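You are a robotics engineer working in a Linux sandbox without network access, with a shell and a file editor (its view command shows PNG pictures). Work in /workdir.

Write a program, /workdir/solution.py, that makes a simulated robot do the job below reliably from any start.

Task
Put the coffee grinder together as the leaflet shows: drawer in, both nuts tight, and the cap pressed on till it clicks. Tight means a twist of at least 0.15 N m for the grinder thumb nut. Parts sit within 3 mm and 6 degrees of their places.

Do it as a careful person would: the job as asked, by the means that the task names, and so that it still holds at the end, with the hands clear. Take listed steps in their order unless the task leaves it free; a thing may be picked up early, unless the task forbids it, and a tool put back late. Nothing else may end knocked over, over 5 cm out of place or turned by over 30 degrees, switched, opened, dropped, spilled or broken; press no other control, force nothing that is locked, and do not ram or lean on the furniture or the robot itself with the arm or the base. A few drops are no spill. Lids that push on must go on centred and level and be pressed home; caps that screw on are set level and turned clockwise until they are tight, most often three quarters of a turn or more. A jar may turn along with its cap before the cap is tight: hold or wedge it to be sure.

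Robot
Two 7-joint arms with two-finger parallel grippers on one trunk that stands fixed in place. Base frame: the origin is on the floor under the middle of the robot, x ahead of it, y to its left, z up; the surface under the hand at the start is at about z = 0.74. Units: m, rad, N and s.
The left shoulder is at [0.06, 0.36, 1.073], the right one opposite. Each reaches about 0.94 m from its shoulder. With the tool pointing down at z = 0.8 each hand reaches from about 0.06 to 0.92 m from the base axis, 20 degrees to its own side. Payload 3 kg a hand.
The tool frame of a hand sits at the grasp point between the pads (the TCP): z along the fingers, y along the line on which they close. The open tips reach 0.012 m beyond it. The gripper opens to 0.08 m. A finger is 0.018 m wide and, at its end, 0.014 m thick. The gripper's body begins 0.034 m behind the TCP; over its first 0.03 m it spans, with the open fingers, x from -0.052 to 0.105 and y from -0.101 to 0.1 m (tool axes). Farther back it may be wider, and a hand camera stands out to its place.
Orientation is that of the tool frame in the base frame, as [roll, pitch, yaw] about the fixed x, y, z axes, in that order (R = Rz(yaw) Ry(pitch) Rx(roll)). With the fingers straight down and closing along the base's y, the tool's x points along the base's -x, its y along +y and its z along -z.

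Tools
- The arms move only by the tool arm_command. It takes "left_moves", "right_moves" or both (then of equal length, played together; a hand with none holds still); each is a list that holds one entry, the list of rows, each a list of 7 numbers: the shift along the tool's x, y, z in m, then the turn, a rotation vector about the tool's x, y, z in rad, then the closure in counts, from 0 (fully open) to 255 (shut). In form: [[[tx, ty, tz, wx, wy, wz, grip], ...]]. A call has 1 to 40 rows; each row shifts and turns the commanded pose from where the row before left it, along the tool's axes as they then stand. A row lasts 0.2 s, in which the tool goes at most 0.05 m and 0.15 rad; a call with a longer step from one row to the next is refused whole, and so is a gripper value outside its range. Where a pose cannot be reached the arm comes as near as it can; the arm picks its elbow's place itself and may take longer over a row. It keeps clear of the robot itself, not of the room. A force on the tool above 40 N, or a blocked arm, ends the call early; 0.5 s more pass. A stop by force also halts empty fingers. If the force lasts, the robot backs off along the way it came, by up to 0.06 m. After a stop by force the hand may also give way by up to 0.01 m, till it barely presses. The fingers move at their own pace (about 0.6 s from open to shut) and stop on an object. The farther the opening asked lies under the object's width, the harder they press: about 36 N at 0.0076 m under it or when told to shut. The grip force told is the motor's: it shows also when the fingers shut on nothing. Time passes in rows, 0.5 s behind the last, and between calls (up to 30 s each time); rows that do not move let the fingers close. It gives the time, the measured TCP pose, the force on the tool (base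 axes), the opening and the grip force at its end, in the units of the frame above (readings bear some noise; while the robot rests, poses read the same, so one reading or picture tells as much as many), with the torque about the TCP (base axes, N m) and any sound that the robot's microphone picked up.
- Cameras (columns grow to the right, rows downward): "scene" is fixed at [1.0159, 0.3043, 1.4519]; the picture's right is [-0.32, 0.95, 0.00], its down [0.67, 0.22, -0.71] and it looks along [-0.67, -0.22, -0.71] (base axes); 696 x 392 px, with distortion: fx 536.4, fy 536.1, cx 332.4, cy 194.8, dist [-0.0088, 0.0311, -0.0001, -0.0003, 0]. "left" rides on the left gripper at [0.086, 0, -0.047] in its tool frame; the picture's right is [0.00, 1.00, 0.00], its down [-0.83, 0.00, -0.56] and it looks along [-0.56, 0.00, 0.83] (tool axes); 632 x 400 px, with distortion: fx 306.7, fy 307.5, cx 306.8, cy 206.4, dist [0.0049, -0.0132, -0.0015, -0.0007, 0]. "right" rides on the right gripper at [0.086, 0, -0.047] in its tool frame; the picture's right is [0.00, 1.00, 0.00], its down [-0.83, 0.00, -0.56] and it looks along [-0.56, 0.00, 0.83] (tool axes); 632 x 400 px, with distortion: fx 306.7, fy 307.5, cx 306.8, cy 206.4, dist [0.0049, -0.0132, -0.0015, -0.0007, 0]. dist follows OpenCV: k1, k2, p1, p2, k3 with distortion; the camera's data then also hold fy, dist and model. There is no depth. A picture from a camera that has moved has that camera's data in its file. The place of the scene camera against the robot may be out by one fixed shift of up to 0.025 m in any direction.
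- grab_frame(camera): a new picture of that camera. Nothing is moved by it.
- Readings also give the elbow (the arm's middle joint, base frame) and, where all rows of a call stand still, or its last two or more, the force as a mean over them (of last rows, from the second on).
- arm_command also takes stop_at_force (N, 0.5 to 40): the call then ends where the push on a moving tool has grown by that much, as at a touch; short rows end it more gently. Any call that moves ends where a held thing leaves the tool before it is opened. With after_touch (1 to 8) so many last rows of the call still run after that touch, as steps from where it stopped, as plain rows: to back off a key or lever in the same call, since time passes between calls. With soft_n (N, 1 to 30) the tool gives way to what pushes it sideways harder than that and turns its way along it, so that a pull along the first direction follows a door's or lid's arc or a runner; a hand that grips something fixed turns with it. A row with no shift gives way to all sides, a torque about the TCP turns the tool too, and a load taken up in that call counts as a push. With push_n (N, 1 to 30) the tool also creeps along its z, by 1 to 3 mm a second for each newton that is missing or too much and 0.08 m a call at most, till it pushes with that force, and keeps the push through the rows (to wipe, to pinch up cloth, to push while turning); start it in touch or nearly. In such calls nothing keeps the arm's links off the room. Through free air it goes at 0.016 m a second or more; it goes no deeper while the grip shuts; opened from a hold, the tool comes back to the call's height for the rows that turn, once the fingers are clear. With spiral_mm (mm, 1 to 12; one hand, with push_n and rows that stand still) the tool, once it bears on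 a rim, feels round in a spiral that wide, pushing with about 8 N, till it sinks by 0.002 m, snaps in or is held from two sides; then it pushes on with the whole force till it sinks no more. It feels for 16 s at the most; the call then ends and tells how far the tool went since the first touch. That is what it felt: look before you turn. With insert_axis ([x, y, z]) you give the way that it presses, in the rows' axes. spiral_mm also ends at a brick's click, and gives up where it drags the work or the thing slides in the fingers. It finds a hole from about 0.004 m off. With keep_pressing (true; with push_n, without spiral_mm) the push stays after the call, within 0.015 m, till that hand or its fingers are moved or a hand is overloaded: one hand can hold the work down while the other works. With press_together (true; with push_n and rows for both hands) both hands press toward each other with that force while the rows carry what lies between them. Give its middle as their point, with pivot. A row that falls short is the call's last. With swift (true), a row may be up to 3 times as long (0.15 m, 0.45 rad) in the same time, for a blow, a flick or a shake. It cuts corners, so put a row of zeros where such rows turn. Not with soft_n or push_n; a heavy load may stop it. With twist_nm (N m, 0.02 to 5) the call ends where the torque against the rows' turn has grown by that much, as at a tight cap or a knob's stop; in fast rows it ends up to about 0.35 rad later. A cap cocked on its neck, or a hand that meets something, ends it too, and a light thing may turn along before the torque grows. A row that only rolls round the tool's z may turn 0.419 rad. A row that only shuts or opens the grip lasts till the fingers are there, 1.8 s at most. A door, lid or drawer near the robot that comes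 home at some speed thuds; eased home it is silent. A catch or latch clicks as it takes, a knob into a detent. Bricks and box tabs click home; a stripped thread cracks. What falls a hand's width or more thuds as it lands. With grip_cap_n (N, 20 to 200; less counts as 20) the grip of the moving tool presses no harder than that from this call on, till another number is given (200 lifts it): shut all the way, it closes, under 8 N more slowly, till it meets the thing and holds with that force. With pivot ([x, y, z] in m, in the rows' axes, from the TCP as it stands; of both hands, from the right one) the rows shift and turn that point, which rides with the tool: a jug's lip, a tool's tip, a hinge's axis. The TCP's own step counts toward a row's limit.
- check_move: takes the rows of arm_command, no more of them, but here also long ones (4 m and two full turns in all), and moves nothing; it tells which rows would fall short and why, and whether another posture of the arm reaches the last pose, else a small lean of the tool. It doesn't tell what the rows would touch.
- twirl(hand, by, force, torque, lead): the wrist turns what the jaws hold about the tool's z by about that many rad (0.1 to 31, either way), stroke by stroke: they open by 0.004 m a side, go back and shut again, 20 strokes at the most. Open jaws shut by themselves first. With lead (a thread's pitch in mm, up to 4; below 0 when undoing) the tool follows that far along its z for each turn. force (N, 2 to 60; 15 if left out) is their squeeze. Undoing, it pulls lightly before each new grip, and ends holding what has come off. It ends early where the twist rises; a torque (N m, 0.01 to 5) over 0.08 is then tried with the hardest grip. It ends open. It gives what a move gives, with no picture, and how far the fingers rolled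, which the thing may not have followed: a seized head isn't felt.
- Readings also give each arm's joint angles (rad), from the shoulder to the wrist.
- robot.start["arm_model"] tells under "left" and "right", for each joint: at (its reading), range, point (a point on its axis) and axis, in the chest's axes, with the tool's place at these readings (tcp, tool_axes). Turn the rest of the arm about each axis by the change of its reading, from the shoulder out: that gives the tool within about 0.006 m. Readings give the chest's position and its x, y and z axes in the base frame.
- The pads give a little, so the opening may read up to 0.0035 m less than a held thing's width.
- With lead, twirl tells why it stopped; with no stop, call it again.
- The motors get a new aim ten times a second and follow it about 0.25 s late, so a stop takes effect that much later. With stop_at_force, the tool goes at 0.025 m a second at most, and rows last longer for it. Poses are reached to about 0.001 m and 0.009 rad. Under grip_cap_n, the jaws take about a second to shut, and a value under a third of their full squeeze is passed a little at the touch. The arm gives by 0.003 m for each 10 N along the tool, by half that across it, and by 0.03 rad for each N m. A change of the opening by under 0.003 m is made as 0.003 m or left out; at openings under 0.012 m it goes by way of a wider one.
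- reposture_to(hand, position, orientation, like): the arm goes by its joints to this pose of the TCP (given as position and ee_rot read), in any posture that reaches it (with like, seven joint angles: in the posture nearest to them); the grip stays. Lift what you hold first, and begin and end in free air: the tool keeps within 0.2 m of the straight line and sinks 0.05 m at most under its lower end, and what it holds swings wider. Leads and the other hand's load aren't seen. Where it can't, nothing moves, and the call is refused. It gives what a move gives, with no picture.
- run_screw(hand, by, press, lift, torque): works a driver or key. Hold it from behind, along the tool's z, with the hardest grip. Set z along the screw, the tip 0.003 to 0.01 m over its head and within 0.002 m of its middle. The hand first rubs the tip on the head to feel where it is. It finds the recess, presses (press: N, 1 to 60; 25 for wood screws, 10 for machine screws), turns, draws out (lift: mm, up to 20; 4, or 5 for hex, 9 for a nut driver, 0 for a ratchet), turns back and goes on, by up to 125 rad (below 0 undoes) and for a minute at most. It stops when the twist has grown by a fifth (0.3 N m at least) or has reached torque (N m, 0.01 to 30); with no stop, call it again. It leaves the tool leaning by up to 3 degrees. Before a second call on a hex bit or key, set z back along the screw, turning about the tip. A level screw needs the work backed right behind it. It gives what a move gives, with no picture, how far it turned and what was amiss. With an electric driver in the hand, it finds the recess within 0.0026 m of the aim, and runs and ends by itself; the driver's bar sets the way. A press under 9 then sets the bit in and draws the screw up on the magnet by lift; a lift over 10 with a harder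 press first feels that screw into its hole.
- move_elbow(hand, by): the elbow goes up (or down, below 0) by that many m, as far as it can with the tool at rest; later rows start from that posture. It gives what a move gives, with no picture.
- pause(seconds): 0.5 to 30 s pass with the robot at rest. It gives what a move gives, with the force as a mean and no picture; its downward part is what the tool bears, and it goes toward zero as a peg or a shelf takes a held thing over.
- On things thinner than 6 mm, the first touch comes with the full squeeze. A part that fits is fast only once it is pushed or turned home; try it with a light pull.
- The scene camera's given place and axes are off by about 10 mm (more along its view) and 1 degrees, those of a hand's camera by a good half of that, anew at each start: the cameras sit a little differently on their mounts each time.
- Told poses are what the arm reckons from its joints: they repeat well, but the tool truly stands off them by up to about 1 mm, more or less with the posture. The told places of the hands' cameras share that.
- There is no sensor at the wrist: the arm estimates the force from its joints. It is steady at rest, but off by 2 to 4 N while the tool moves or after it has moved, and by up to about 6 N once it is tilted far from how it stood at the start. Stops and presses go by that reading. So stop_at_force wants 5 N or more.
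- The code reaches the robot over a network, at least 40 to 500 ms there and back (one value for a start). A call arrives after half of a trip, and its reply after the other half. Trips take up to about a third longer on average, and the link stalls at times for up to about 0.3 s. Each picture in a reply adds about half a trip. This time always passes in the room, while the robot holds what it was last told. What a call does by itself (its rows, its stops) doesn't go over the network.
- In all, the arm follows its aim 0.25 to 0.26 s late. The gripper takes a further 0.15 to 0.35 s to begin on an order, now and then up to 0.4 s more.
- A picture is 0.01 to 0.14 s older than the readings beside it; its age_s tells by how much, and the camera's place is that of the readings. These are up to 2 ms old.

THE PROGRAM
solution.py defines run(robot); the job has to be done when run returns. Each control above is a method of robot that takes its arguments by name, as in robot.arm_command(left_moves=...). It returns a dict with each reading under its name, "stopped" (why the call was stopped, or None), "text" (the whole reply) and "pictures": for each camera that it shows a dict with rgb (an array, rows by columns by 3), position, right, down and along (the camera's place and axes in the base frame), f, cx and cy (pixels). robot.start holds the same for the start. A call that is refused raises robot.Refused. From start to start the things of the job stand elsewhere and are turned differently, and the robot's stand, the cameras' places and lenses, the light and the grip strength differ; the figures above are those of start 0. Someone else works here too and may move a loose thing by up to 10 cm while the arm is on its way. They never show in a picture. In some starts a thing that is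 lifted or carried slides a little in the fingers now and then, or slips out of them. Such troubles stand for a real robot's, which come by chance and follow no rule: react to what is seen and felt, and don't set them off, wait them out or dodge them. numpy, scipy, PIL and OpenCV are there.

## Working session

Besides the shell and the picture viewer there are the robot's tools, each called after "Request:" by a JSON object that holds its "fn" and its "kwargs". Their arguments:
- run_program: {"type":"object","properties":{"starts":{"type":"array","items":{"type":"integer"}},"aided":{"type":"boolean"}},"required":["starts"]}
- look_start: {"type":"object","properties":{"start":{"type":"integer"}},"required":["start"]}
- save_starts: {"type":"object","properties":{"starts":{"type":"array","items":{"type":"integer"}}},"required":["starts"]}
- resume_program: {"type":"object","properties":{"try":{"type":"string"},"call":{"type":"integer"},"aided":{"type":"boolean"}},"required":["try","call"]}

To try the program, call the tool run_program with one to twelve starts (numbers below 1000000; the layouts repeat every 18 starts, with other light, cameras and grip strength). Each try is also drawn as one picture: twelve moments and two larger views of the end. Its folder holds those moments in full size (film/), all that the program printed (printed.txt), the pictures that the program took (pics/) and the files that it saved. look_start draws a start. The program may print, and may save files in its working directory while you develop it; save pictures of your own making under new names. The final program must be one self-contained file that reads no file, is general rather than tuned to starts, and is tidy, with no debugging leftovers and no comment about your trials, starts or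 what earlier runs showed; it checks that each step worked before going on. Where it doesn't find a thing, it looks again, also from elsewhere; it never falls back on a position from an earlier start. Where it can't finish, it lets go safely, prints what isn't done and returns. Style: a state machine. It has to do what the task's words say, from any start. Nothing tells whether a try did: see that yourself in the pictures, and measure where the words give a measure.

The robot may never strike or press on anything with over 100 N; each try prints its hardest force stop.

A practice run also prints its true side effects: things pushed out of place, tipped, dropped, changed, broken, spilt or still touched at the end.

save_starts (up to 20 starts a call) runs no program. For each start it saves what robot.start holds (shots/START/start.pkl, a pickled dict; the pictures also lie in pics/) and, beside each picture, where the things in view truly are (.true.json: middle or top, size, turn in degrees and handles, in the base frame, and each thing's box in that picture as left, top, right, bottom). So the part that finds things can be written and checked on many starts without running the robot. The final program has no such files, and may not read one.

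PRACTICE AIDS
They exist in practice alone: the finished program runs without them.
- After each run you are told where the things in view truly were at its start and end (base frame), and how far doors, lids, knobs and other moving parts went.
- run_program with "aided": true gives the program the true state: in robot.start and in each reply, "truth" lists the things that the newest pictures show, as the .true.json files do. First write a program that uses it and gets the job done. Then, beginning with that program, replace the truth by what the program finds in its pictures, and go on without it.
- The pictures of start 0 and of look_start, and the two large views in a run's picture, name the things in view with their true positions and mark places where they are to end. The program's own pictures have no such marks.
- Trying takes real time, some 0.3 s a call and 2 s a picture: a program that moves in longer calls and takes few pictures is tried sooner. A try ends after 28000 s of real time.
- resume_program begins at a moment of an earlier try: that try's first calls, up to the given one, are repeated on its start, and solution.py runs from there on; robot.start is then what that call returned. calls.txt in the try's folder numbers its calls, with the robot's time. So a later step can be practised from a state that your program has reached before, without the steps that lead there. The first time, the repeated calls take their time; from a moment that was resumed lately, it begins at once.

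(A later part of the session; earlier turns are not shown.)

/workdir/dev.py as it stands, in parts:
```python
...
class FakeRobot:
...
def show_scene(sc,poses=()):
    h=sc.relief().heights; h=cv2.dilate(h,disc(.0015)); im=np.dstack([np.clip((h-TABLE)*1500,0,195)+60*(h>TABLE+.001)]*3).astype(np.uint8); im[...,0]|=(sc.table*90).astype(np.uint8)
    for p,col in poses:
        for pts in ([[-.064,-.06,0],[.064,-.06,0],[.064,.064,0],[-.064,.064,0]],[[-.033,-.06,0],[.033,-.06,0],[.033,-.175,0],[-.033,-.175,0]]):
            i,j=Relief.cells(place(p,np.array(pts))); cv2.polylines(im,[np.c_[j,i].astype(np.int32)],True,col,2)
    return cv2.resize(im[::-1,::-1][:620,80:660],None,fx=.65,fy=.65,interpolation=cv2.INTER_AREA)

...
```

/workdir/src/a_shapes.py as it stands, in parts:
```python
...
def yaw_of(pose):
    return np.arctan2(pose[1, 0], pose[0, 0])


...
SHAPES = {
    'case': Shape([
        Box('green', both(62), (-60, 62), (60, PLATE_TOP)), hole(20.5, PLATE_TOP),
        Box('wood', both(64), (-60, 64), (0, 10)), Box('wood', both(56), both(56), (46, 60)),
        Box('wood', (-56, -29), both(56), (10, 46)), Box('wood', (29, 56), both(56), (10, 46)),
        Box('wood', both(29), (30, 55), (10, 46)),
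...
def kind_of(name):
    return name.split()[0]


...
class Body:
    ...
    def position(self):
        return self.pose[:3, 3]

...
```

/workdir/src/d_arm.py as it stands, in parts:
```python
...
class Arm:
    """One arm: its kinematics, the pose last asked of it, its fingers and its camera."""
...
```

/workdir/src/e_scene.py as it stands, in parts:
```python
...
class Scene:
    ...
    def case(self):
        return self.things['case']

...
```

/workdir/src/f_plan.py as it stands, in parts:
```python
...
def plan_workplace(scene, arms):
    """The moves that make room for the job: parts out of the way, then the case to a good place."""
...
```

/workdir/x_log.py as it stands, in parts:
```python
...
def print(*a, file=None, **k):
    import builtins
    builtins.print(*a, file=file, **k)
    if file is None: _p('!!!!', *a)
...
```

```bash
cd /workdir; cat src/e_scene.py; cat dev.py; cat x_log.py; cat build.py
```

```text
# ---------------------------------------------------------------------------------------------
# What is known of the table
# ---------------------------------------------------------------------------------------------

# The things in the order in which they are searched for, the most striking first.
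THINGS = ('case', 'hopper', 'drawer', 'bridge', 'block', 'spindle', 'crank', 'ring', 'cap',
          'spacer', 'nut 1', 'nut 2')
REST_HEIGHT, BLOCK_FLOOR = 12 * MM, 6 * MM
STANDING = leeway((30, 30, 0.15), (0.05, 0.05, 30))
ON_TABLE = leeway((30, 30, 0.05), (0.02, 0.02, 30))
CONVINCING = 0.36       # the least merit at which a thing counts as seen


def merit(body, views, scenery):
    """How sure it is that the body is where its pose says (0 to 1)."""
    edges, paint, count = agreement(body, views, scenery)
    return edges * paint * min(1.0, count / 20)


def best_of(fits):
    return max(fits, key=lambda fit: fit[0])


class Relief:
    """The height of whatever stands on the table, on a grid."""

    CELL, CORNER, SIZE = 1.5 * MM, np.array([0.05, -0.64]), np.array([680, 760])

    def __init__(self, heights):
        self.heights = heights
        self.widened = {}

    @classmethod
    def points(cls):
        return grid(*[c + cls.CELL * np.arange(n) for c, n in zip(cls.CORNER, cls.SIZE)], [TABLE])[:, :, 0]

    @classmethod
    def cells(cls, points):
        cells = np.clip(np.rint((points[..., :2] - cls.CORNER) / cls.CELL), 0, cls.SIZE - 1).astype(int)
        return cells[..., 0], cells[..., 1]

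    def plus(self, bodies):
        heights = self.heights.copy()
        for body in bodies:
            cloud = body.cloud
            np.maximum.at(heights, self.cells(cloud), cloud[:, 2].astype(np.float32))
        return Relief(heights)

    def under(self, points, margin):
        """The greatest height within the margin of each point."""
        if margin not in self.widened:
            self.widened[margin] = cv2.dilate(self.heights, disc(margin))
        return self.widened[margin][self.cells(points)]


def disc(radius):
    return cv2.getStructuringElement(cv2.MORPH_ELLIPSE, (2 * round(radius / Relief.CELL) + 1,) * 2)


class Scene:
    """The things found so far, the parts already fitted, and the bare table between them."""

    def __init__(self, views):
        self.leaflet = find_leaflet(calibrate(views), views)
        self.things = {}
        self.fitted = []
        self.ground = None      # relief of the leaflet and of things that are no part of the job
        self.table = None       # where on the relief's grid the table top is
        balance_white(views, [self.leaflet])
        for _ in range(2):      # the things found serve to calibrate the cameras further
            self.take_stock(views)
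            refine(self.bodies('rest'), views, self.bodies(), ON_TABLE, (3, 2.5, 1.5, 1), mounts=True)

    @property
    def case(self):
        return self.things['case']

    def bodies(self, *left_out):
        return [body for name, body in self.things.items() if name not in left_out]

    def relief(self, *left_out):
        return self.ground.plus(self.bodies(*left_out))

    def behind_leaflet(self, points):
        """Points in a level frame at the leaflet's foot, with y counted backward."""
        return place(inverse(level(self.leaflet.position, yaw_of(self.leaflet.pose))), points) * [1, -1, 1]

    def riders(self, name):
        """The fitted parts that go wherever this thing goes."""
        return self.fitted if name == 'case' else []

    def take_stock(self, views):
        """Finds anew everything that is not fitted to the case."""
        sweep = Sweep(views, WORK_AREA, [self.leaflet])
        before, self.things = self.things, {}
        for name in THINGS:
            _, pose = (0, None) if name in self.fitted else self.search(name, sweep, 6)
            if pose is not None:
                self.things[name] = Body(SHAPES[kind_of(name)], pose)
                for step in STEPS[:len(self.riders(name))]:
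                    self.things[step.name] = Body(SHAPES[kind_of(step.name)], pose @ step.resting)
        bridge = self.things.get('bridge')
        if bridge is not None and abs(bridge.position[2] - TABLE - REST_HEIGHT) < 4 * MM:
            self.things['rest'] = Body(SHAPES['rest'], raised(bridge.pose, -REST_HEIGHT))
        elif 'rest' in before:
            self.things['rest'] = before['rest']
        self.map_table(views)

    def search(self, name, sweep, count, heights=None):
        """The merit and the pose of the best match of a loose thing in the sweep, or 0 and None."""
        shape = assembly(len(self.fitted)) if name == 'case' else SHAPES[kind_of(name)]
        scenery = [self.leaflet, *self.bodies(name, *self.riders(name))]
        others = self.bodies(name, 'rest', *self.riders(name))
        taken = cKDTree(np.vstack([self.leaflet.position, *[b.cloud[::3] for b in others]])[:, :2])

        def allowed(points):
            behind = self.behind_leaflet(points)
            free = np.isinf(taken.query(points[..., :2], distance_upper_bound=5 * MM)[0])
            return free & ((abs(behind[..., 0]) > 0.21) | (behind[..., 1] < 0))

        poses = []
        if name == 'spindle' and 'block' in self.things:
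            poses.append(raised(self.things['block'].pose, BLOCK_FLOOR))
        for height in heights or ((REST_HEIGHT, 0) if name == 'bridge' else (0,)):
            resting = Body(shape, level((TABLE + height) * UP))
            poses += sweep.best_poses(resting, allowed, count, shape.period)
        if name == 'case':      # its front and back look much alike
            poses = [pose @ level((0, 0, 0), turn) for pose in poses[:2] for turn in (0, np.pi)]
        fits = [(0, None)]

        def weigh(poses):
            for pose in poses:
                if max(score for score, _ in fits) < 0.62 or name == 'case':
                    body = Body(shape, pose)
                    refine([body], sweep.views, scenery)
                    score = merit(body, sweep.views, scenery)
                    note('search', name, body, sweep.views, score)
                    fits.append((score, raised(body.pose, pose[2, 3] - body.position[2])))
            return best_of(fits)

        score, pose = weigh(poses)
        if 0.25 < score < 0.62:     # it may have settled on the wrong one of two parallel edges
            score, pose = weigh([pose @ pose_of(side * 4 * MM * axis)
                                 for axis in np.eye(3)[:2] for side in (-1, 1)])
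        return (score, pose) if score > CONVINCING else (0, None)

    def map_table(self, views):
        """Notes where the table top is, and what stands on it besides the job's things."""
        points = Relief.points()
        coarse = points[::3, ::3].reshape(-1, 3)
        scenery = [self.leaflet, *self.bodies()]
        bare, seen = np.zeros(len(coarse)), np.zeros(len(coarse))
        for view in views:
            sees = view.sees(coarse, scenery)
            if sees.any():
                colours = np.concatenate([view.colours(part) for part in np.array_split(coarse[sees], 4)])
                bare[sees] += (colours.max(1) < 1.3 * colours.min(1)) & (abs(colours.mean(1) - 0.85) < 0.55)
                seen += sees
        bare, other = (cv2.resize(mask.reshape(points[::3, ::3].shape[:2]).astype(np.uint8), points.shape[1::-1])
                       for mask in (bare > 0.5 * seen, (bare < 0.25 * seen) & (seen > 1)))
        count, patches = cv2.connectedComponents(cv2.morphologyEx(bare, cv2.MORPH_OPEN, disc(6 * MM)))
        largest = patches == 1 + np.bincount(patches.ravel(), minlength=2)[1:].argmax()
        self.table = np.zeros(bare.shape, np.uint8)
        if count > 1:
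            cv2.fillConvexPoly(self.table, cv2.convexHull(cv2.findNonZero(largest.astype(np.uint8))), 1)
        flat = Relief(np.full(bare.shape, TABLE, np.float32))
        known = flat.plus(self.bodies()).under(points, 12 * MM) > TABLE + MM
        clutter = cv2.morphologyEx(other & cv2.erode(self.table, disc(9 * MM)) & ~known, cv2.MORPH_OPEN, disc(3 * MM))
        behind = self.behind_leaflet(points)
        top = self.leaflet.cloud[:, 2].max() - TABLE
        slope = np.clip(behind[..., 1] * self.leaflet.pose[2, 2] / self.leaflet.pose[2, 1], 0, top)
        slope *= abs(behind[..., 0]) < np.where(behind[..., 1] < 0.16, 0.215, 0.35)
        self.ground = Relief((TABLE + np.maximum(slope, 0.025 * clutter)).astype(np.float32))

    def fit(self, name, views, pose, doubt, reaches):
        """Fits a thing to the views, beginning at this pose; returns its merit and its pose."""
        body, scenery = Body(SHAPES[kind_of(name)], pose), self.bodies(name)
        refine([body], views, scenery, doubt, reaches)
        score = merit(body, views, scenery)
        note('fit', name, body, views, score)
        return score, body.pose

    def find_near(self, name, views, reach):
        """Looks for a loose thing within reach of where it was; False if it isn't there."""
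        known = self.things[name]
        score, pose = self.fit(name, views, known.pose, FLAT, (4, 2.5, 1.5, 1))
        if score < 0.55 and name != 'spindle':
            span = reach + known.shape.radius
            area = [(centre - span, centre + span) for centre in known.middle[:2]]
            other = self.search(name, Sweep(views, area), 3, [known.position[2] - TABLE])
            score, pose = best_of([(score, pose), other])
        if score > CONVINCING:
            self.move(name, pose)
        return score > CONVINCING

    def track(self, name, views):
        """Fits a standing thing to close views; False if they don't bear it out."""
        known = self.things[name]
        upright = level(known.position, yaw_of(known.pose))
        score, pose = self.fit(name, views, upright, STANDING, (2.5, 1.5, 0.8))
        if score > CONVINCING:
            self.move(name, pose)
        return score > CONVINCING

    def move(self, name, pose):
        change = pose @ inverse(self.things[name].pose)
        for part in [name, *self.riders(name)]:
            self.things[part].pose = change @ self.things[part].pose
import glob,pickle,time,json,sys
SRC=''.join(open(f).read() for f in sorted(glob.glob('/workdir/src/[a-z]_*.py')))
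exec(compile(SRC,'SRC','exec'))
np.set_printoptions(precision=2,suppress=True,linewidth=170)
from lay import truth
from dv import hcat,vcat
def tool_of(r,h): return pose_of(r[h+'_position'],Rotation.from_euler('xyz',r[h+'_ee_rot']).as_rotvec())
def load_survey(path):
    eyes={'left':Eye(),'right':Eye()}
    return eyes,[View(eyes[l['hand']],l['pic'],tool_of(l['r'],l['hand']),l['r'][l['hand']+'_finger_gap']) for l in pickle.load(open(path,'rb'))]
NAMES={'grinder case':('case',[0,-.002]),'grounds drawer':('drawer',[0,-.027]),'grinding ring':('ring',[0,0]),'grinder spindle':('spindle',[0,0]),'brass hopper':('hopper',[0,0]),'green bridge':('bridge',[0,0]),'black spacer':('spacer',[0,0]),'grinder crank':('crank',[-.0375,0]),'grinder thumb nut':('nut',[0,0]),'red dome cap':('cap',[0,0]),'spindle block':('block',[0,0]),'bridge rest':('rest',[0,0])}
def true_bodies(s):
    o=[]
    for t in truth(s):
        if t['name'] in NAMES:
            k,off=NAMES[t['name']]; o.append((k,Body(SHAPES[k],level([*t['centre'][:2],t['foot_top_z'][0]],np.radians(t['yaw']))@pose_of([*off,0]))))
    return o
def overlay(v,bodies,scenery=(),sc=3,pad=12,maxs=400):
    uv=[]
    for b in bodies:
        P,T=b.shape.edges(place(inverse(b.pose),v.pose[:3,3])); P=place(b.pose,P); uv.append(v.project(P[v.sees(P,list({*bodies,*scenery}))]))
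    uv=np.vstack(uv)
    if not len(uv): return np.zeros((10,10,3),np.uint8)
    lo=np.clip(uv.min(0)-pad,0,None).astype(int); hi=np.minimum(uv.max(0)+pad,v.size).astype(int); sc=min(sc,maxs/max(hi-lo))
    im=cv2.resize(v.rgb[lo[1]:hi[1],lo[0]:hi[0],::-1],None,fx=sc,fy=sc,interpolation=cv2.INTER_CUBIC); im=(255*(im/255.)**0.7).astype(np.uint8)
    for u in (uv-lo+.5)*sc-.5: cv2.circle(im,tuple(np.round(u*16).astype(int)),12,(255,0,255),-1,cv2.LINE_AA,4)
    return im
NOTES=[]
def note(*a): NOTES.append(a)
class FakeRobot:
    def __init__(s,n): s.start=pickle.load(open(f'/workdir/shots/{n}/start.pkl','rb'))
def pstr(p): return f"{p.name:8s} {p.arm.name[0]} tilt {np.degrees(np.arccos(-p.grasp[2,2])):.0f} drop {p.drop*1e3:.0f} cost {p.cost:.1f}" if p else 'None'
def show_scene(sc,poses=()):
    h=sc.relief().heights; h=cv2.dilate(h,disc(.0015)); im=np.dstack([np.clip((h-TABLE)*1500,0,195)+60*(h>TABLE+.001)]*3).astype(np.uint8); im[...,0]|=(sc.table*90).astype(np.uint8)
    for p,col in poses:
        for pts in ([[-.064,-.06,0],[.064,-.06,0],[.064,.064,0],[-.064,.064,0]],[[-.033,-.06,0],[.033,-.06,0],[.033,-.175,0],[-.033,-.175,0]]):
            i,j=Relief.cells(place(p,np.array(pts))); cv2.polylines(im,[np.c_[j,i].astype(np.int32)],True,col,2)
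    return cv2.resize(im[::-1,::-1][:620,80:660],None,fx=.65,fy=.65,interpolation=cv2.INTER_AREA)

def unpack(d):
    v=View.__new__(View); vars(v).update({k:x for k,x in d.items() if k not in('png','correction','white','gap')}); v.eye=Eye(d['correction'],d['white']); v.rgb=cv2.imdecode(d['png'],-1)
    v.image=cv2.GaussianBlur(v.rgb.astype(np.float32),(0,0),0.6); v.features=None; v.foreground=[Body(Shape(finger_boxes(d['gap'],1.5),0),v.tool)]; return v
def load_notes(run):
    N=pickle.load(open(f'/workdir/runs/{run}/notes.pkl','rb')); cache={}
    for n in N:
        n['views']=[cache.get(id(d)) or cache.setdefault(id(d),unpack(d)) for d in n['views']]; n['body']=Body(SHAPES[kind_of(n['name'])],n['pose']); n['others']=[Body(SHAPES[kind_of(k)],p) for k,p in n['things'].items() if k!=n['name']]
    return N

def load_snap(path):
    d=pickle.load(open(path,'rb')); sc=Scene.__new__(Scene); sc.things={n:Body(SHAPES[kind_of(n)],p) for n,p in d['things'].items()}; sc.fitted=d['fitted']
    sc.leaflet=Body(Shape([Box(None,both(210),(-1,0),(0,306))],2*np.pi),d['leaflet']); sc.table=cv2.imdecode(d['table'],-1); sc.ground=Relief((TABLE+cv2.imdecode(d['ground'],-1)/1e4).astype(np.float32))
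    R=FakeRobot(0); R.start['arm_model']=d['model']; return sc,[Arm(R,'left'),Arm(R,'right')],d
import pickle, time, traceback, os
np.set_printoptions(precision=1, suppress=True, linewidth=170)
_IMS = []; _NOTES = []; _JOB = [None]; _PACKED = {}
def _pack(v):
    if v not in _PACKED: _PACKED[v] = dict({k: x for k, x in vars(v).items() if k not in ('image', 'rgb', 'features', 'eye', 'foreground')}, png=cv2.imencode('.png', v.rgb)[1], correction=v.eye.correction, white=v.eye.white, gap=2 * (v.foreground[0].shape.solids[3].low[1] + .0015))
    return _PACKED[v]
def _six(T): return str(np.r_[T[:3, 3] * 1e3, np.degrees(turn_of(T))])
def _crop(v, b, tag):
    P, _ = b.shape.edges(place(inverse(b.pose), v.pose[:3, 3])); P = place(b.pose, P); uv = v.project(P[v.sees(P, [b])])
    if len(uv) < 3: return
    lo = np.clip(uv.min(0) - 15, 0, None).astype(int); hi = np.minimum(uv.max(0) + 15, v.size).astype(int); sc = min(3, 310 / (hi - lo)[0], 230 / (hi - lo)[1])
    im = cv2.resize(v.rgb[lo[1]:hi[1], lo[0]:hi[0], ::-1], None, fx=sc, fy=sc, interpolation=cv2.INTER_CUBIC); im = (255 * (im / 255.) ** 0.7).astype(np.uint8)
    for u in (uv - lo + .5) * sc - .5: cv2.circle(im, tuple(np.round(u * 16).astype(int)), 10, (255, 0, 255), -1, cv2.LINE_AA, 4)
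    out = np.zeros((232, 312, 3), np.uint8); out[:im.shape[0], :im.shape[1]] = im; cv2.putText(out, tag, (2, 226), 0, .45, (0, 255, 255), 1); _IMS.append(out)
_LOG = open('log.txt', 'w'); _CALLS = []; _T0 = time.time()
def _p(*a):
    print(len(_CALLS), *a, file=_LOG, flush=True)
_SEEN = set(); _TRUTH = [None]
_TN = {'case': 'grinder case', 'drawer': 'grounds drawer', 'ring': 'grinding ring', 'spindle': 'grinder spindle', 'hopper': 'brass hopper', 'bridge': 'green bridge', 'spacer': 'black spacer', 'crank': 'grinder crank', 'nut': 'grinder thumb nut', 'cap': 'red dome cap', 'block': 'spindle block'}
def _true(name, b):
    T = _TRUTH[0]
    if not T: return ''
    T = [t for t in (T['things'] if isinstance(T, dict) else T) if t['name'] == _TN[kind_of(name)]]
    if not T: return '| unseen'
    t = min(T, key=lambda t: norm(t['centre'] - b.middle))
    return '| true-mine %s tilt %s' % ((t['centre'] - b.middle) * 1e3, t.get('tilt')) + (' dyaw %.1f' % np.degrees(wrap(np.radians(t['yaw']) - yaw_of(b.pose))) if b.shape.period else '')
def note(what, *a):
    if what in ('search', 'fit', 'held'):
        if what == 'search' and a[3] < .3: return
        _p(' ', what, a[0], '%.2f' % a[3], _six(a[4]) if what == 'held' else _six(a[1].pose), _true(a[0], a[1]) if what != 'search' else '')
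        if what != 'search': _NOTES.append(dict(call=len(_CALLS), what=what, name=a[0], pose=a[1].pose.copy(), score=a[3], views=[_pack(v) for v in a[2]], things={n: b.pose.copy() for n, b in _JOB[0].scene.things.items()}))
        if what != 'search' and (len(_CALLS), a[0]) not in _SEEN: _SEEN.add((len(_CALLS), a[0])); _crop(a[2][-1], a[1], '%d %s %s %.2f' % (len(_CALLS), what, a[0], a[3]))
    elif what == 'state':
        j = _JOB[0] = a[1]; _p('==', a[0], j.plan.name if j.plan else '', 't', j.arm.reading['t'] if j.arm else 0, 'real', round(time.time() - _T0))
        if a[0] == 'pick': p = j.plan; _p('  plan', p.arm.name, 'tilt %.0f drop %.0f cost %.1f' % (np.degrees(np.arccos(-p.grasp[2, 2])), p.drop * 1e3, p.cost), '' if j.goal is None else _six(j.goal))
        if SNAP and j.scene and a[0] in ('pick', 'insert', 'tighten', 'run_down', 'press_cap', 'slide_in', 'push_drawer', 'choose', 'recover', 'check', 'set_down'): _snap(j, a[0])
    elif what == 'feel': _p('  feel short %.1f' % (a[0] * 1e3), 'STOP' if a[1] else '', a[2].read('wrist_force'), 'gap %.1f' % (a[2].gap * 1e3), 'z %.1f' % (a[2].tool[2, 3] * 1e3 - 740))
    elif what == 'check': _p('  CHECK', a[0], a[1], _six(a[2]))
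    elif what == 'miss': _p('  miss', a[0] * 1e3)
    elif what in ('foresee', 'place'): pass
    else: _p(' ', what, *a)
SNAP = True
def _snap(j, state):
    sc = j.scene
    d = dict(state=state, things={n: b.pose for n, b in sc.things.items()}, leaflet=sc.leaflet.pose, fitted=sc.fitted, ground=cv2.imencode('.png', ((sc.ground.heights - TABLE) * 1e4).astype(np.uint16))[1], table=cv2.imencode('.png', sc.table)[1],
             arms=[dict(aim=a.aim, closure=a.closure, eye=vars(a.eye)) for a in j.arms], arm=j.arms.index(j.arm),
             plan=j.plan and dict(vars(j.plan), arm=j.arms.index(j.plan.arm)), model=_MODEL,
             rest={k: v for k, v in vars(j).items() if k not in ('arms', 'arm', 'scene', 'step', 'plan')}); d['rest']['mishaps'] = [str(m) for m in j.mishaps]
    os.makedirs('snaps', exist_ok=True); pickle.dump(d, open('snaps/%03d_%s.pkl' % (len(_CALLS), state), 'wb'))
class _Robot:
    def __init__(s, r): s._r = r; s.start = r.start; s.Refused = r.Refused
    def __getattr__(s, n):
        def f(**k):
            r = getattr(s._r, n)(**k); _CALLS.append((n, k, {a: b for a, b in r.items() if a != 'pictures'}))
            _TRUTH[0] = r.get('truth') or _TRUTH[0]
            extra = [l for l in r['text'].splitlines() if not l.startswith(('t:', 'left', 'right', 'chest', 'truth'))]
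            extra = [e for e in extra if 'changed by as much as was asked' not in e and not e.startswith('stops so far')]
            if n != 'grab_frame' and extra: _p('    text:', *[e[:260] for e in extra])
            return r
        return f
_run = run
def print(*a, file=None, **k):
    import builtins
    builtins.print(*a, file=file, **k)
    if file is None: _p('!!!!', *a)
RESUME = None
def run(robot):
    global _MODEL
    robot = _Robot(robot)
    try:
        if RESUME is None:
            _MODEL = robot.start['arm_model']; _run(robot)
        else:
            d = pickle.loads(RESUME); _MODEL = d['model']; robot.start = dict(robot.start, arm_model=_MODEL); j = Job(robot); _CALLS.extend([None] * RESUME_AT)
            sc = j.scene = Scene.__new__(Scene); sc.things = {n: Body(SHAPES[kind_of(n)], p) for n, p in d['things'].items()}; sc.fitted = d['fitted']
            sc.leaflet = Body(Shape([Box(None, both(210), (-1, 0), (0, 306))], 2 * np.pi), d['leaflet']); sc.table = cv2.imdecode(d['table'], -1); sc.ground = Relief((TABLE + cv2.imdecode(d['ground'], -1) / 1e4).astype(np.float32))
            for a, x in zip(j.arms, d['arms']): a.aim, a.closure, a.eye = x['aim'], x['closure'], Eye(**x['eye'])
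            j.arm = j.arms[d['arm']]; j.plan = d['plan'] and Plan(**dict(d['plan'], arm=j.arms[d['plan']['arm']])); vars(j).update(d['rest'])
            j.run(getattr(j, d['state']))
    except Exception:
        traceback.print_exc(); traceback.print_exc(file=_LOG)
    finally:
        _p('END real', round(time.time() - _T0)); _LOG.close(); pickle.dump(_CALLS, open('calls.pkl', 'wb')); pickle.dump(_NOTES, open('notes.pkl', 'wb'))
        for k in range(0, len(_IMS), 30):
            I = _IMS[k:k + 30]; I += [I[0] * 0] * (-len(I) % 6); cv2.imwrite('fits%d.png' % (k // 30), np.vstack([np.hstack(I[i:i + 6]) for i in range(0, len(I), 6)]))
import glob,sys,base64,re,os
src=''.join(open(f).read() for f in sorted(glob.glob('/workdir/src/[a-z]_*.py')))
args=sys.argv[1:]
if not args:
    src=re.sub(r'^ *note\(.*\)\n','',src,flags=re.M)
for f in args:
    if f.endswith('.pkl'): src+='\nimport base64\nRESUME=base64.b64decode(%r)\nRESUME_AT=%d\n'%(base64.b64encode(open(f,'rb').read()),int(os.path.basename(f)[:3]))
    else: src+='\n\n'+open(f).read()
compile(src,'solution.py','exec'); open('/workdir/solution.py','w').write(src); print(len(src.splitlines()),'lines')
```

```bash
cd /workdir; cat > t_prof.py <<'E'
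from dev import *
import dev,cProfile,pstats,signal
s=sys.argv[1]
sc=pickle.load(open(f'v/scene{s}.pkl','rb'))
for n,b in sc.things.items(): b.shape=SHAPES[kind_of(n)]
R=FakeRobot(int(s)); arms=[Arm(R,'left'),Arm(R,'right')]
t0=time.time()
def nt(*a):
    if a[0]=='place': print('place',(a[1][:2,3]*1e3).round(),round(np.degrees(yaw_of(a[1]))),a[2:],round(time.time()-t0),flush=True)
    elif a[0]=='foresee' and a[2] is None: print('   none',a[1],a[3],round(time.time()-t0),flush=True)
dev.note=nt
def h(*a): raise KeyboardInterrupt
signal.signal(signal.SIGALRM,h); signal.alarm(int(sys.argv[2]))
pr=cProfile.Profile(); pr.enable()
try: plan_workplace(sc,arms)
except KeyboardInterrupt: pass
pr.disable(); pstats.Stats(pr).sort_stats('cumtime').print_stats(18)
cv2.imwrite('v/a%s.png'%s,show_scene(sc,[(sc.case.pose,(0,255,0))]))
print({n:((b.position[:2]*1e3).round().tolist(),round(np.degrees(yaw_of(b.pose)))) for n,b in sc.things.items()})
E
OMP_NUM_THREADS=1 python3 t_prof.py 3 100 | cut -c1-170
```

```text
   none drawer inf 0
place [ 600. -111.] -7 ([], inf, []) 0
   none drawer inf 6
place [ 590. -100.] 98 ([], inf, []) 6
   none drawer inf 31
place [ 590. -100.] -172 ([], inf, []) 31
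   none drawer inf 35
place [ 554. -100.] 53 ([], inf, []) 35
   none drawer inf 59
place [ 614. -100.] -127 ([], inf, []) 59
   none drawer inf 83
place [ 554. -100.] 143 ([], inf, []) 83
         89011202 function calls (89011182 primitive calls) in 100.000 seconds

   Ordered by: cumulative time
   List reduced from 252 to 18 due to restriction <18>

   ncalls  tottime  percall  cumtime  percall filename:lineno(function)
        1    0.000    0.000  100.000  100.000 SRC:1465(plan_workplace)
        7    0.011    0.002   99.325   14.189 SRC:1434(rehearse)
       13    0.258    0.020   97.392    7.492 SRC:1368(plan_aside)
      395    0.020    0.000   96.226    0.244 SRC:1349(plan_step)
     8366    0.341    0.000   79.008    0.009 SRC:1274(arm_costs)
     8366    7.897    0.001   77.606    0.009 SRC:863(solve)
      252    0.075    0.000   74.522    0.296 SRC:1297(plan_move)
    12767    0.155    0.000   72.981    0.006 SRC:1309(best_turns)
   184031   21.727    0.000   42.381    0.000 SRC:844(forward)
     4980    0.022    0.000   30.783    0.006 {built-in method builtins.sum}
      362    0.032    0.000   22.102    0.061 SRC:1337(plan_push)
     2172    0.013    0.000   21.994    0.010 SRC:1343(<genexpr>)
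     5880    0.749    0.000   15.702    0.003 SRC:1258(hand_costs)
    61704    1.249    0.000   14.242    0.000 SRC:1005(under)
     3900    9.396    0.002    9.396    0.002 {dilate}
     8688    0.011    0.000    8.766    0.001 SRC:1310(<genexpr>)


{'case': ([600.0, -111.0], -7), 'hopper': ([784.0, 28.0], 0), 'drawer': ([570.0, 24.0], -77), 'bridge': ([415.0, -194.0], 16), 'block': ([769.0, -168.0], -1), 'spindle': 
```

View /workdir/v/a3.png

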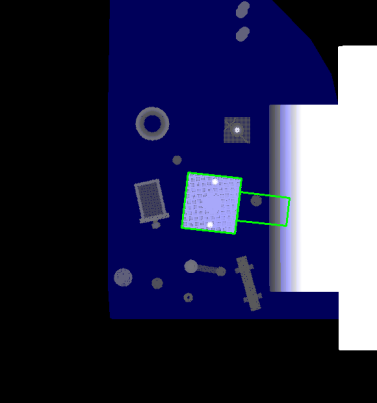

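View /workdir/shots/3/pics/000_scene.png

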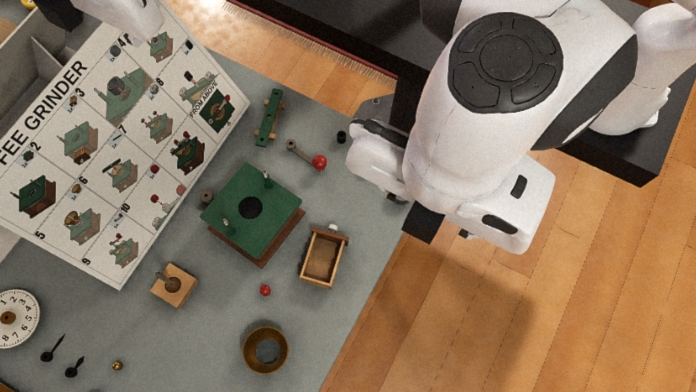

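```bash
cd /workdir; sed -n 150,347p src/a_shapes.py
```

```text
                tangents.append(np.c_[-np.sin(angle), np.cos(angle), 0 * angle])
            if abs(side[1]) > 1.5 * MM and max(r, r + side[0]) > 0:
                slope = side[0] / side[1]
                cosine = (r + slope * (height - z)) / off
                count = int(np.clip(abs(side[1]) / (2.5 * MM), 1, 16))
                radii, heights = ([r, z] + np.outer(np.arange(count) + 0.5, side) / count).T
                for sign in (-1, 1) if abs(cosine) < 1 else ():
                    angle = bearing + sign * np.arccos(cosine)
                    c, s = np.cos(angle), np.sin(angle)
                    points.append(np.c_[radii * c, radii * s, heights])
                    tangents.append(np.tile(unit(np.array([slope * c, slope * s, 1])), (count, 1)))
        return place(self.pose, np.vstack(points)), np.vstack(tangents) @ self.pose[:3, :3].T

    def surface(self, step):
        rings = []
        for corner, side in zip(self.corners, self.sides):
            for r, z in corner + np.outer(spread(0, 1, step / norm(side))[:-1], side):
                angle = spread(0, 2 * np.pi, min(0.8, step / max(r, 1e-4)))[:-1]
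                rings.append(np.c_[r * np.cos(angle), r * np.sin(angle), z + 0 * angle])
        return place(self.pose, np.vstack(rings))

    def hit(self, origins, directions, skip):
        o, d = place(self.back, origins), directions @ self.pose[:3, :3]
        first = np.full(len(o), np.inf)
        with np.errstate(divide='ignore', invalid='ignore'):
            for (r, z), (dr, dz) in zip(self.corners, self.sides):
                if dz == 0:
                    t = (z - o[:, 2]) / d[:, 2]
                    found = [(t, (norm(o[:, :2] + t[:, None] * d[:, :2]) - r) / dr)]
                else:
                    radius, growth = r + dr / dz * (o[:, 2] - z), dr / dz * d[:, 2]
                    a = (d[:, :2] ** 2).sum(1) - growth ** 2
                    b = (o[:, :2] * d[:, :2]).sum(1) - radius * growth
                    root = np.sqrt(b * b - a * ((o[:, :2] ** 2).sum(1) - radius ** 2) - 1e-16)
                    found = [(t, (o[:, 2] + t * d[:, 2] - z) / dz)
                             for t in ((root - b) / a, (-root - b) / a)]
                for t, share in found:
                    first = np.where((t > skip) & (t < first) & (abs(share - 0.5) <= 0.5), t, first)
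        return first


def tube(paint, outer, inner, height):
    return Lathe(paint, [(inner, 0), (outer, 0), (outer, height), (inner, height)])


def hole(radius, height, x=0):
    """The dark mouth of a bore in a level face."""
    return Lathe('dark', [(0, height), (radius, height), (0, height + 0.05)], at=(x, 0, 0))


def both(half):
    return -half, half


class Shape:
    """Solids in the frame of a thing, whose origin is under its bore, at its foot."""

    def __init__(self, solids, period):
        self.solids = solids
        self.period = period    # it looks the same after this turn about z; 0 if it is round
        self.cloud = np.vstack([s.surface(3 * MM) for s in solids])
        self.middle = (self.cloud.min(0) + self.cloud.max(0)) / 2
        self.radius = norm(self.cloud - self.middle).max()

    def edges(self, eye):
        points, tangents = zip(*[s.edges(eye) for s in self.solids])
        return np.vstack(points), np.vstack(tangents)

    def hit(self, origins, directions, skip=0.4 * MM):
        """For each ray, the distance to the first solid that it meets, and which one that is."""
        hits = np.array([s.hit(origins, directions, skip) for s in self.solids])
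        return hits.min(0), hits.argmin(0)


STUD_X, STUD_TOP, PLATE_TOP, SPINDLE_TOP = 50, 131, 72, 164

SHAPES = {
    'case': Shape([
        Box('green', both(62), (-60, 62), (60, PLATE_TOP)), hole(20.5, PLATE_TOP),
        Box('wood', both(64), (-60, 64), (0, 10)), Box('wood', both(56), both(56), (46, 60)),
        Box('wood', (-56, -29), both(56), (10, 46)), Box('wood', (29, 56), both(56), (10, 46)),
        Box('wood', both(29), (30, 55), (10, 46)),
        *[Lathe(None, [(0, 79), (5.5, 79), (5.5, 112), (3, 112), (3, 130), (2, STUD_TOP),
                       (0, STUD_TOP)], at=(x, 0, 0)) for x in both(STUD_X)]], 2 * np.pi),
    'drawer': Shape([
        Box('wood', (-27.5, -23.7), (0, 81.5), (0.5, 33)),
        Box('wood', (23.7, 27.5), (0, 81.5), (0.5, 33)),
        Box('wood', both(23.7), (77.7, 81.5), (0.5, 33)),
        Box('wood', both(23.7), (0, 77.7), (0.5, 4)),
        Box('wood', both(33), (-7.6, 0), (0, 35.6)),
        Lathe('grey', [(0, 8), (3.8, 8), (3.8, 17), (8, 17), (8, 24.5), (0, 27)],
              at=(0, 0, 18), turn=(np.pi / 2, 0, 0))], 2 * np.pi),
    'ring': Shape([tube('grey', 19.5, 13.5, 24), hole(13.5, 24)], 0),
    'spindle': Shape([Lathe(None, [(0, 0), (12.6, 0), (12.9, 6), (11.8, 11), (5.1, 27.9), (4, 27.9),
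                                   (4, 101.3), (2.5, 104), (0, 104)])], 0),
    'block': Shape([Box('wood', both(28), both(28), (0, 20)), hole(13.8, 20)], np.pi / 2),
    'hopper': Shape([Lathe('brass', [(21, 0), (23.6, 0), (23.6, 12), (32.9, 23.5), (37, 36),
                                     (34.8, 36), (30.9, 24), (21, 12)])], 0),
    'bridge': Shape([Box('green', both(62), both(10), (0, 8)), hole(4.6, 8),
                     *[hole(3.6, 8, x) for x in both(STUD_X)]], np.pi),
    'rest': Shape([Box('wood', (x - 4, x + 4), both(20), (0, 12)) for x in both(35)], np.pi),
    'nut': Shape([Lathe('grey', [(3.25, 0), (8, 0), (8, 4), (11.2, 4), (11.2, 14), (3.25, 14)]),
                  hole(3.25, 14)], 0),
    'spacer': Shape([tube('dark', 9, 4.45, 20)], 0),
    'crank': Shape([
        tube('grey', 9.5, 4.25, 16), hole(4.25, 16), Box('grey', (8, 72), both(5.3), (0, 4.5)),
        Lathe('red', [(0, 4.5), (7.8, 4.5), (7.8, 10), (12.8, 21), (13.6, 28), (12.4, 32),
                      (10.3, 35), (5, 37.5), (0, 38)], at=(70, 0, 0))], 2 * np.pi),
    'cap': Shape([Lathe('red', [(0, 0), (9, 0), (9, 10.6), (7.8, 13.2), (5, 15.2), (0, 16)])], 0),
}


def kind_of(name):
    return name.split()[0]


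@dataclass(frozen=True)
class Step:
    """One step of the leaflet, in the case's frame (mm, degrees)."""
    name: str
    seat: tuple
    mouths: tuple = ()      # heights at which the part meets a guide, and the guides
    slump: tuple = (0, 0)   # how far its own weight shifts and tips the part toward +x

    @property
    def pose(self):
        return pose_of(np.array(self.seat) * MM)

    @property
    def resting(self):
        return self.pose @ pose_of((self.slump[0] * MM, 0, 0), (0, np.radians(self.slump[1]), 0))


STEPS = (
    Step('drawer', (0, -56, 10)),
    Step('ring', (0, 0, 60), ((PLATE_TOP, 'case'),)),
    Step('spindle', (0, 0, 60), ((84, 'ring'),)),
    Step('hopper', (0, 0, PLATE_TOP), ((84, 'ring'),)),
    Step('bridge', (0, 0, 112), ((SPINDLE_TOP, 'spindle'), (STUD_TOP, 'case'))),
    Step('nut 1', (-STUD_X, 0, 120), ((STUD_TOP, 'case'),)),
    Step('nut 2', (STUD_X, 0, 120), ((STUD_TOP, 'case'),)),
    Step('spacer', (0, 0, 120), ((SPINDLE_TOP, 'spindle'),)),
    Step('crank', (0, 0, 140), ((SPINDLE_TOP, 'spindle'),), (1.2, 4)),
    Step('cap', (0, 0, 157), ((SPINDLE_TOP + 1.2, 'crank'),), (1.8, 0)),
)


@functools.cache
def assembly(count):
    """The case as one shape with the parts of the first so many steps."""
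    solids = [solid.moved(step.pose[:3, 3])
              for step in STEPS[:count] for solid in SHAPES[kind_of(step.name)].solids]
    return Shape(SHAPES['case'].solids + solids, 2 * np.pi)


@dataclass(eq=False)
class Body:
    """A shape at a pose in the base frame."""
    shape: Shape
    pose: np.ndarray

    @property
    def position(self):
        return self.pose[:3, 3]

    @property
    def middle(self):
        return place(self.pose, self.shape.middle)

    @property
    def cloud(self):
        return place(self.pose, self.shape.cloud)

    def hides(self, points, eye):
        """Which of the points this body keeps the eye from seeing."""
        toward = unit(eye - points)
        near = norm(np.cross(self.middle - points, toward)) < self.shape.radius + MM
        hidden = np.zeros(len(points), bool)
        if near.any():
            reach, _ = self.shape.hit(place(inverse(self.pose), points[near]),
                                      toward[near] @ self.pose[:3, :3])
            hidden[near] = reach < norm(eye - points[near])
        return hidden


def finger_boxes(gap, grown=0.0):
    """The two fingers at this opening, in the tool frame, grown by so many mm."""
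    inner = gap / MM / 2
    return [Box(None, both(half + grown), (side * (inner - grown), side * (inner + thick + grown)),
                (back, front + grown))
            for side in (-1, 1)
            for half, thick, back, front in ((9, 14, -5, 12), (10, 20, -13, -5), (11, 27, -34, -13))]


HAND_BOXES = [
    Box(None, both(21), both(101), (-64, -34)), Box(None, both(32), both(104), (-105, -64)),
    Box(None, (-52, -20), both(16), (-82, -46)), Box(None, (75, 110), both(14), (-82, -47)),
    Box(None, (20, 100), both(16), (-110, -70)), Box(None, both(48), both(48), (-250, -105))]
```

```bash
cd /workdir; cp -r src src_bak3; grep -n "opening(\|GRIPS\[\|SPARE_TILTS\|grasps(" src/*.py | cut -c1-150; sed -n 1,30p src/a_shapes.py; cat sub.py
```

```text
src/f_plan.py:32:SPARE_TILTS = (-12, -20)    # with these a part is got away from beside something tall
src/f_plan.py:47:def grasps(kind, tilts=None):
src/f_plan.py:49:    grip, middle = GRIPS[kind], SHAPES[kind].middle
src/f_plan.py:64:def opening(kind, room):
src/f_plan.py:65:    return float(np.clip((GRIPS[kind].width + room) * MM, 0.02, FULL_GAP))
src/f_plan.py:141:    closed = GRIPS[kind].width * MM
src/f_plan.py:154:    for grasp, slant in grasps(kind, tilts):
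src/f_plan.py:157:        picks = list(best_turns([body.pose @ turns @ grasp], (opening(kind, 14), closed), here))
src/f_plan.py:160:            puts = best_turns([pose @ turns @ grasp for pose in goals], (opening(kind, 8), closed),
src/f_plan.py:195:    return plan_move(step.name, things, ground, goal, arms, (0,) if kind in ('nut', 'cap') else None, GRIPS[kind].drops)
src/f_plan.py:207:    body, tilts = now[step.name], GRIPS[kind_of(step.name)].tilts + SPARE_TILTS
src/g_job.py:145:        return -4.5 * MM < self.arm.gap - GRIPS[self.kind].width * MM < 2 * MM
src/g_job.py:152:        self.arm.set_gap(opening(self.kind, room))
src/g_job.py:273:            tilts = GRIPS[kind_of(name)].tilts + SPARE_TILTS
src/g_job.py:290:        arm.ask_gap(opening(self.kind, 14))
src/g_job.py:445:        arm.set_gap(opening('cap', 14))
src/g_job.py:464:        arm.ask_gap(opening('nut', 6.5))
src/g_job.py:482:            self.regrip(raised(tools[0], self.slack), opening('nut', -1.5))
src/g_job.py:521:        arm.ask_gap(opening('nut', 14))
src/g_job.py:565:            self.arm.set_gap(opening(self.kind, 8))
"""Puts the coffee grinder together, step by step as its leaflet shows.

The hand cameras calibrate themselves on a survey of the table. Each part is found by matching
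a solid model of it to the pictures, carried with a grasp that is clear and in reach at both
ends, lined up by sight, set in by touch and then checked. A state machine runs the steps.
"""
import contextlib
import functools
import itertools
from dataclasses import dataclass, field

import cv2
import numpy as np
from scipy.optimize import least_squares
from scipy.spatial import cKDTree
from scipy.spatial.transform import Rotation

MM = 0.001
UP = np.array([0.0, 0.0, 1.0])


class Trouble(Exception):
    """A step did not go as planned; the state machine decides how to go on."""


# ---------------------------------------------------------------------------------------------
# Poses and solids
# ---------------------------------------------------------------------------------------------

def pose_of(position=(0, 0, 0), turn=(0, 0, 0)):
def sub(p,*pairs):
    p='/workdir/src/'+p if '/' not in p else p
    s=open(p).read()
    for a,b in zip(pairs[::2],pairs[1::2]):
        assert s.count(a)==1,(p,a,s.count(a)); s=s.replace(a,b)
    open(p,'w').write(s)
```

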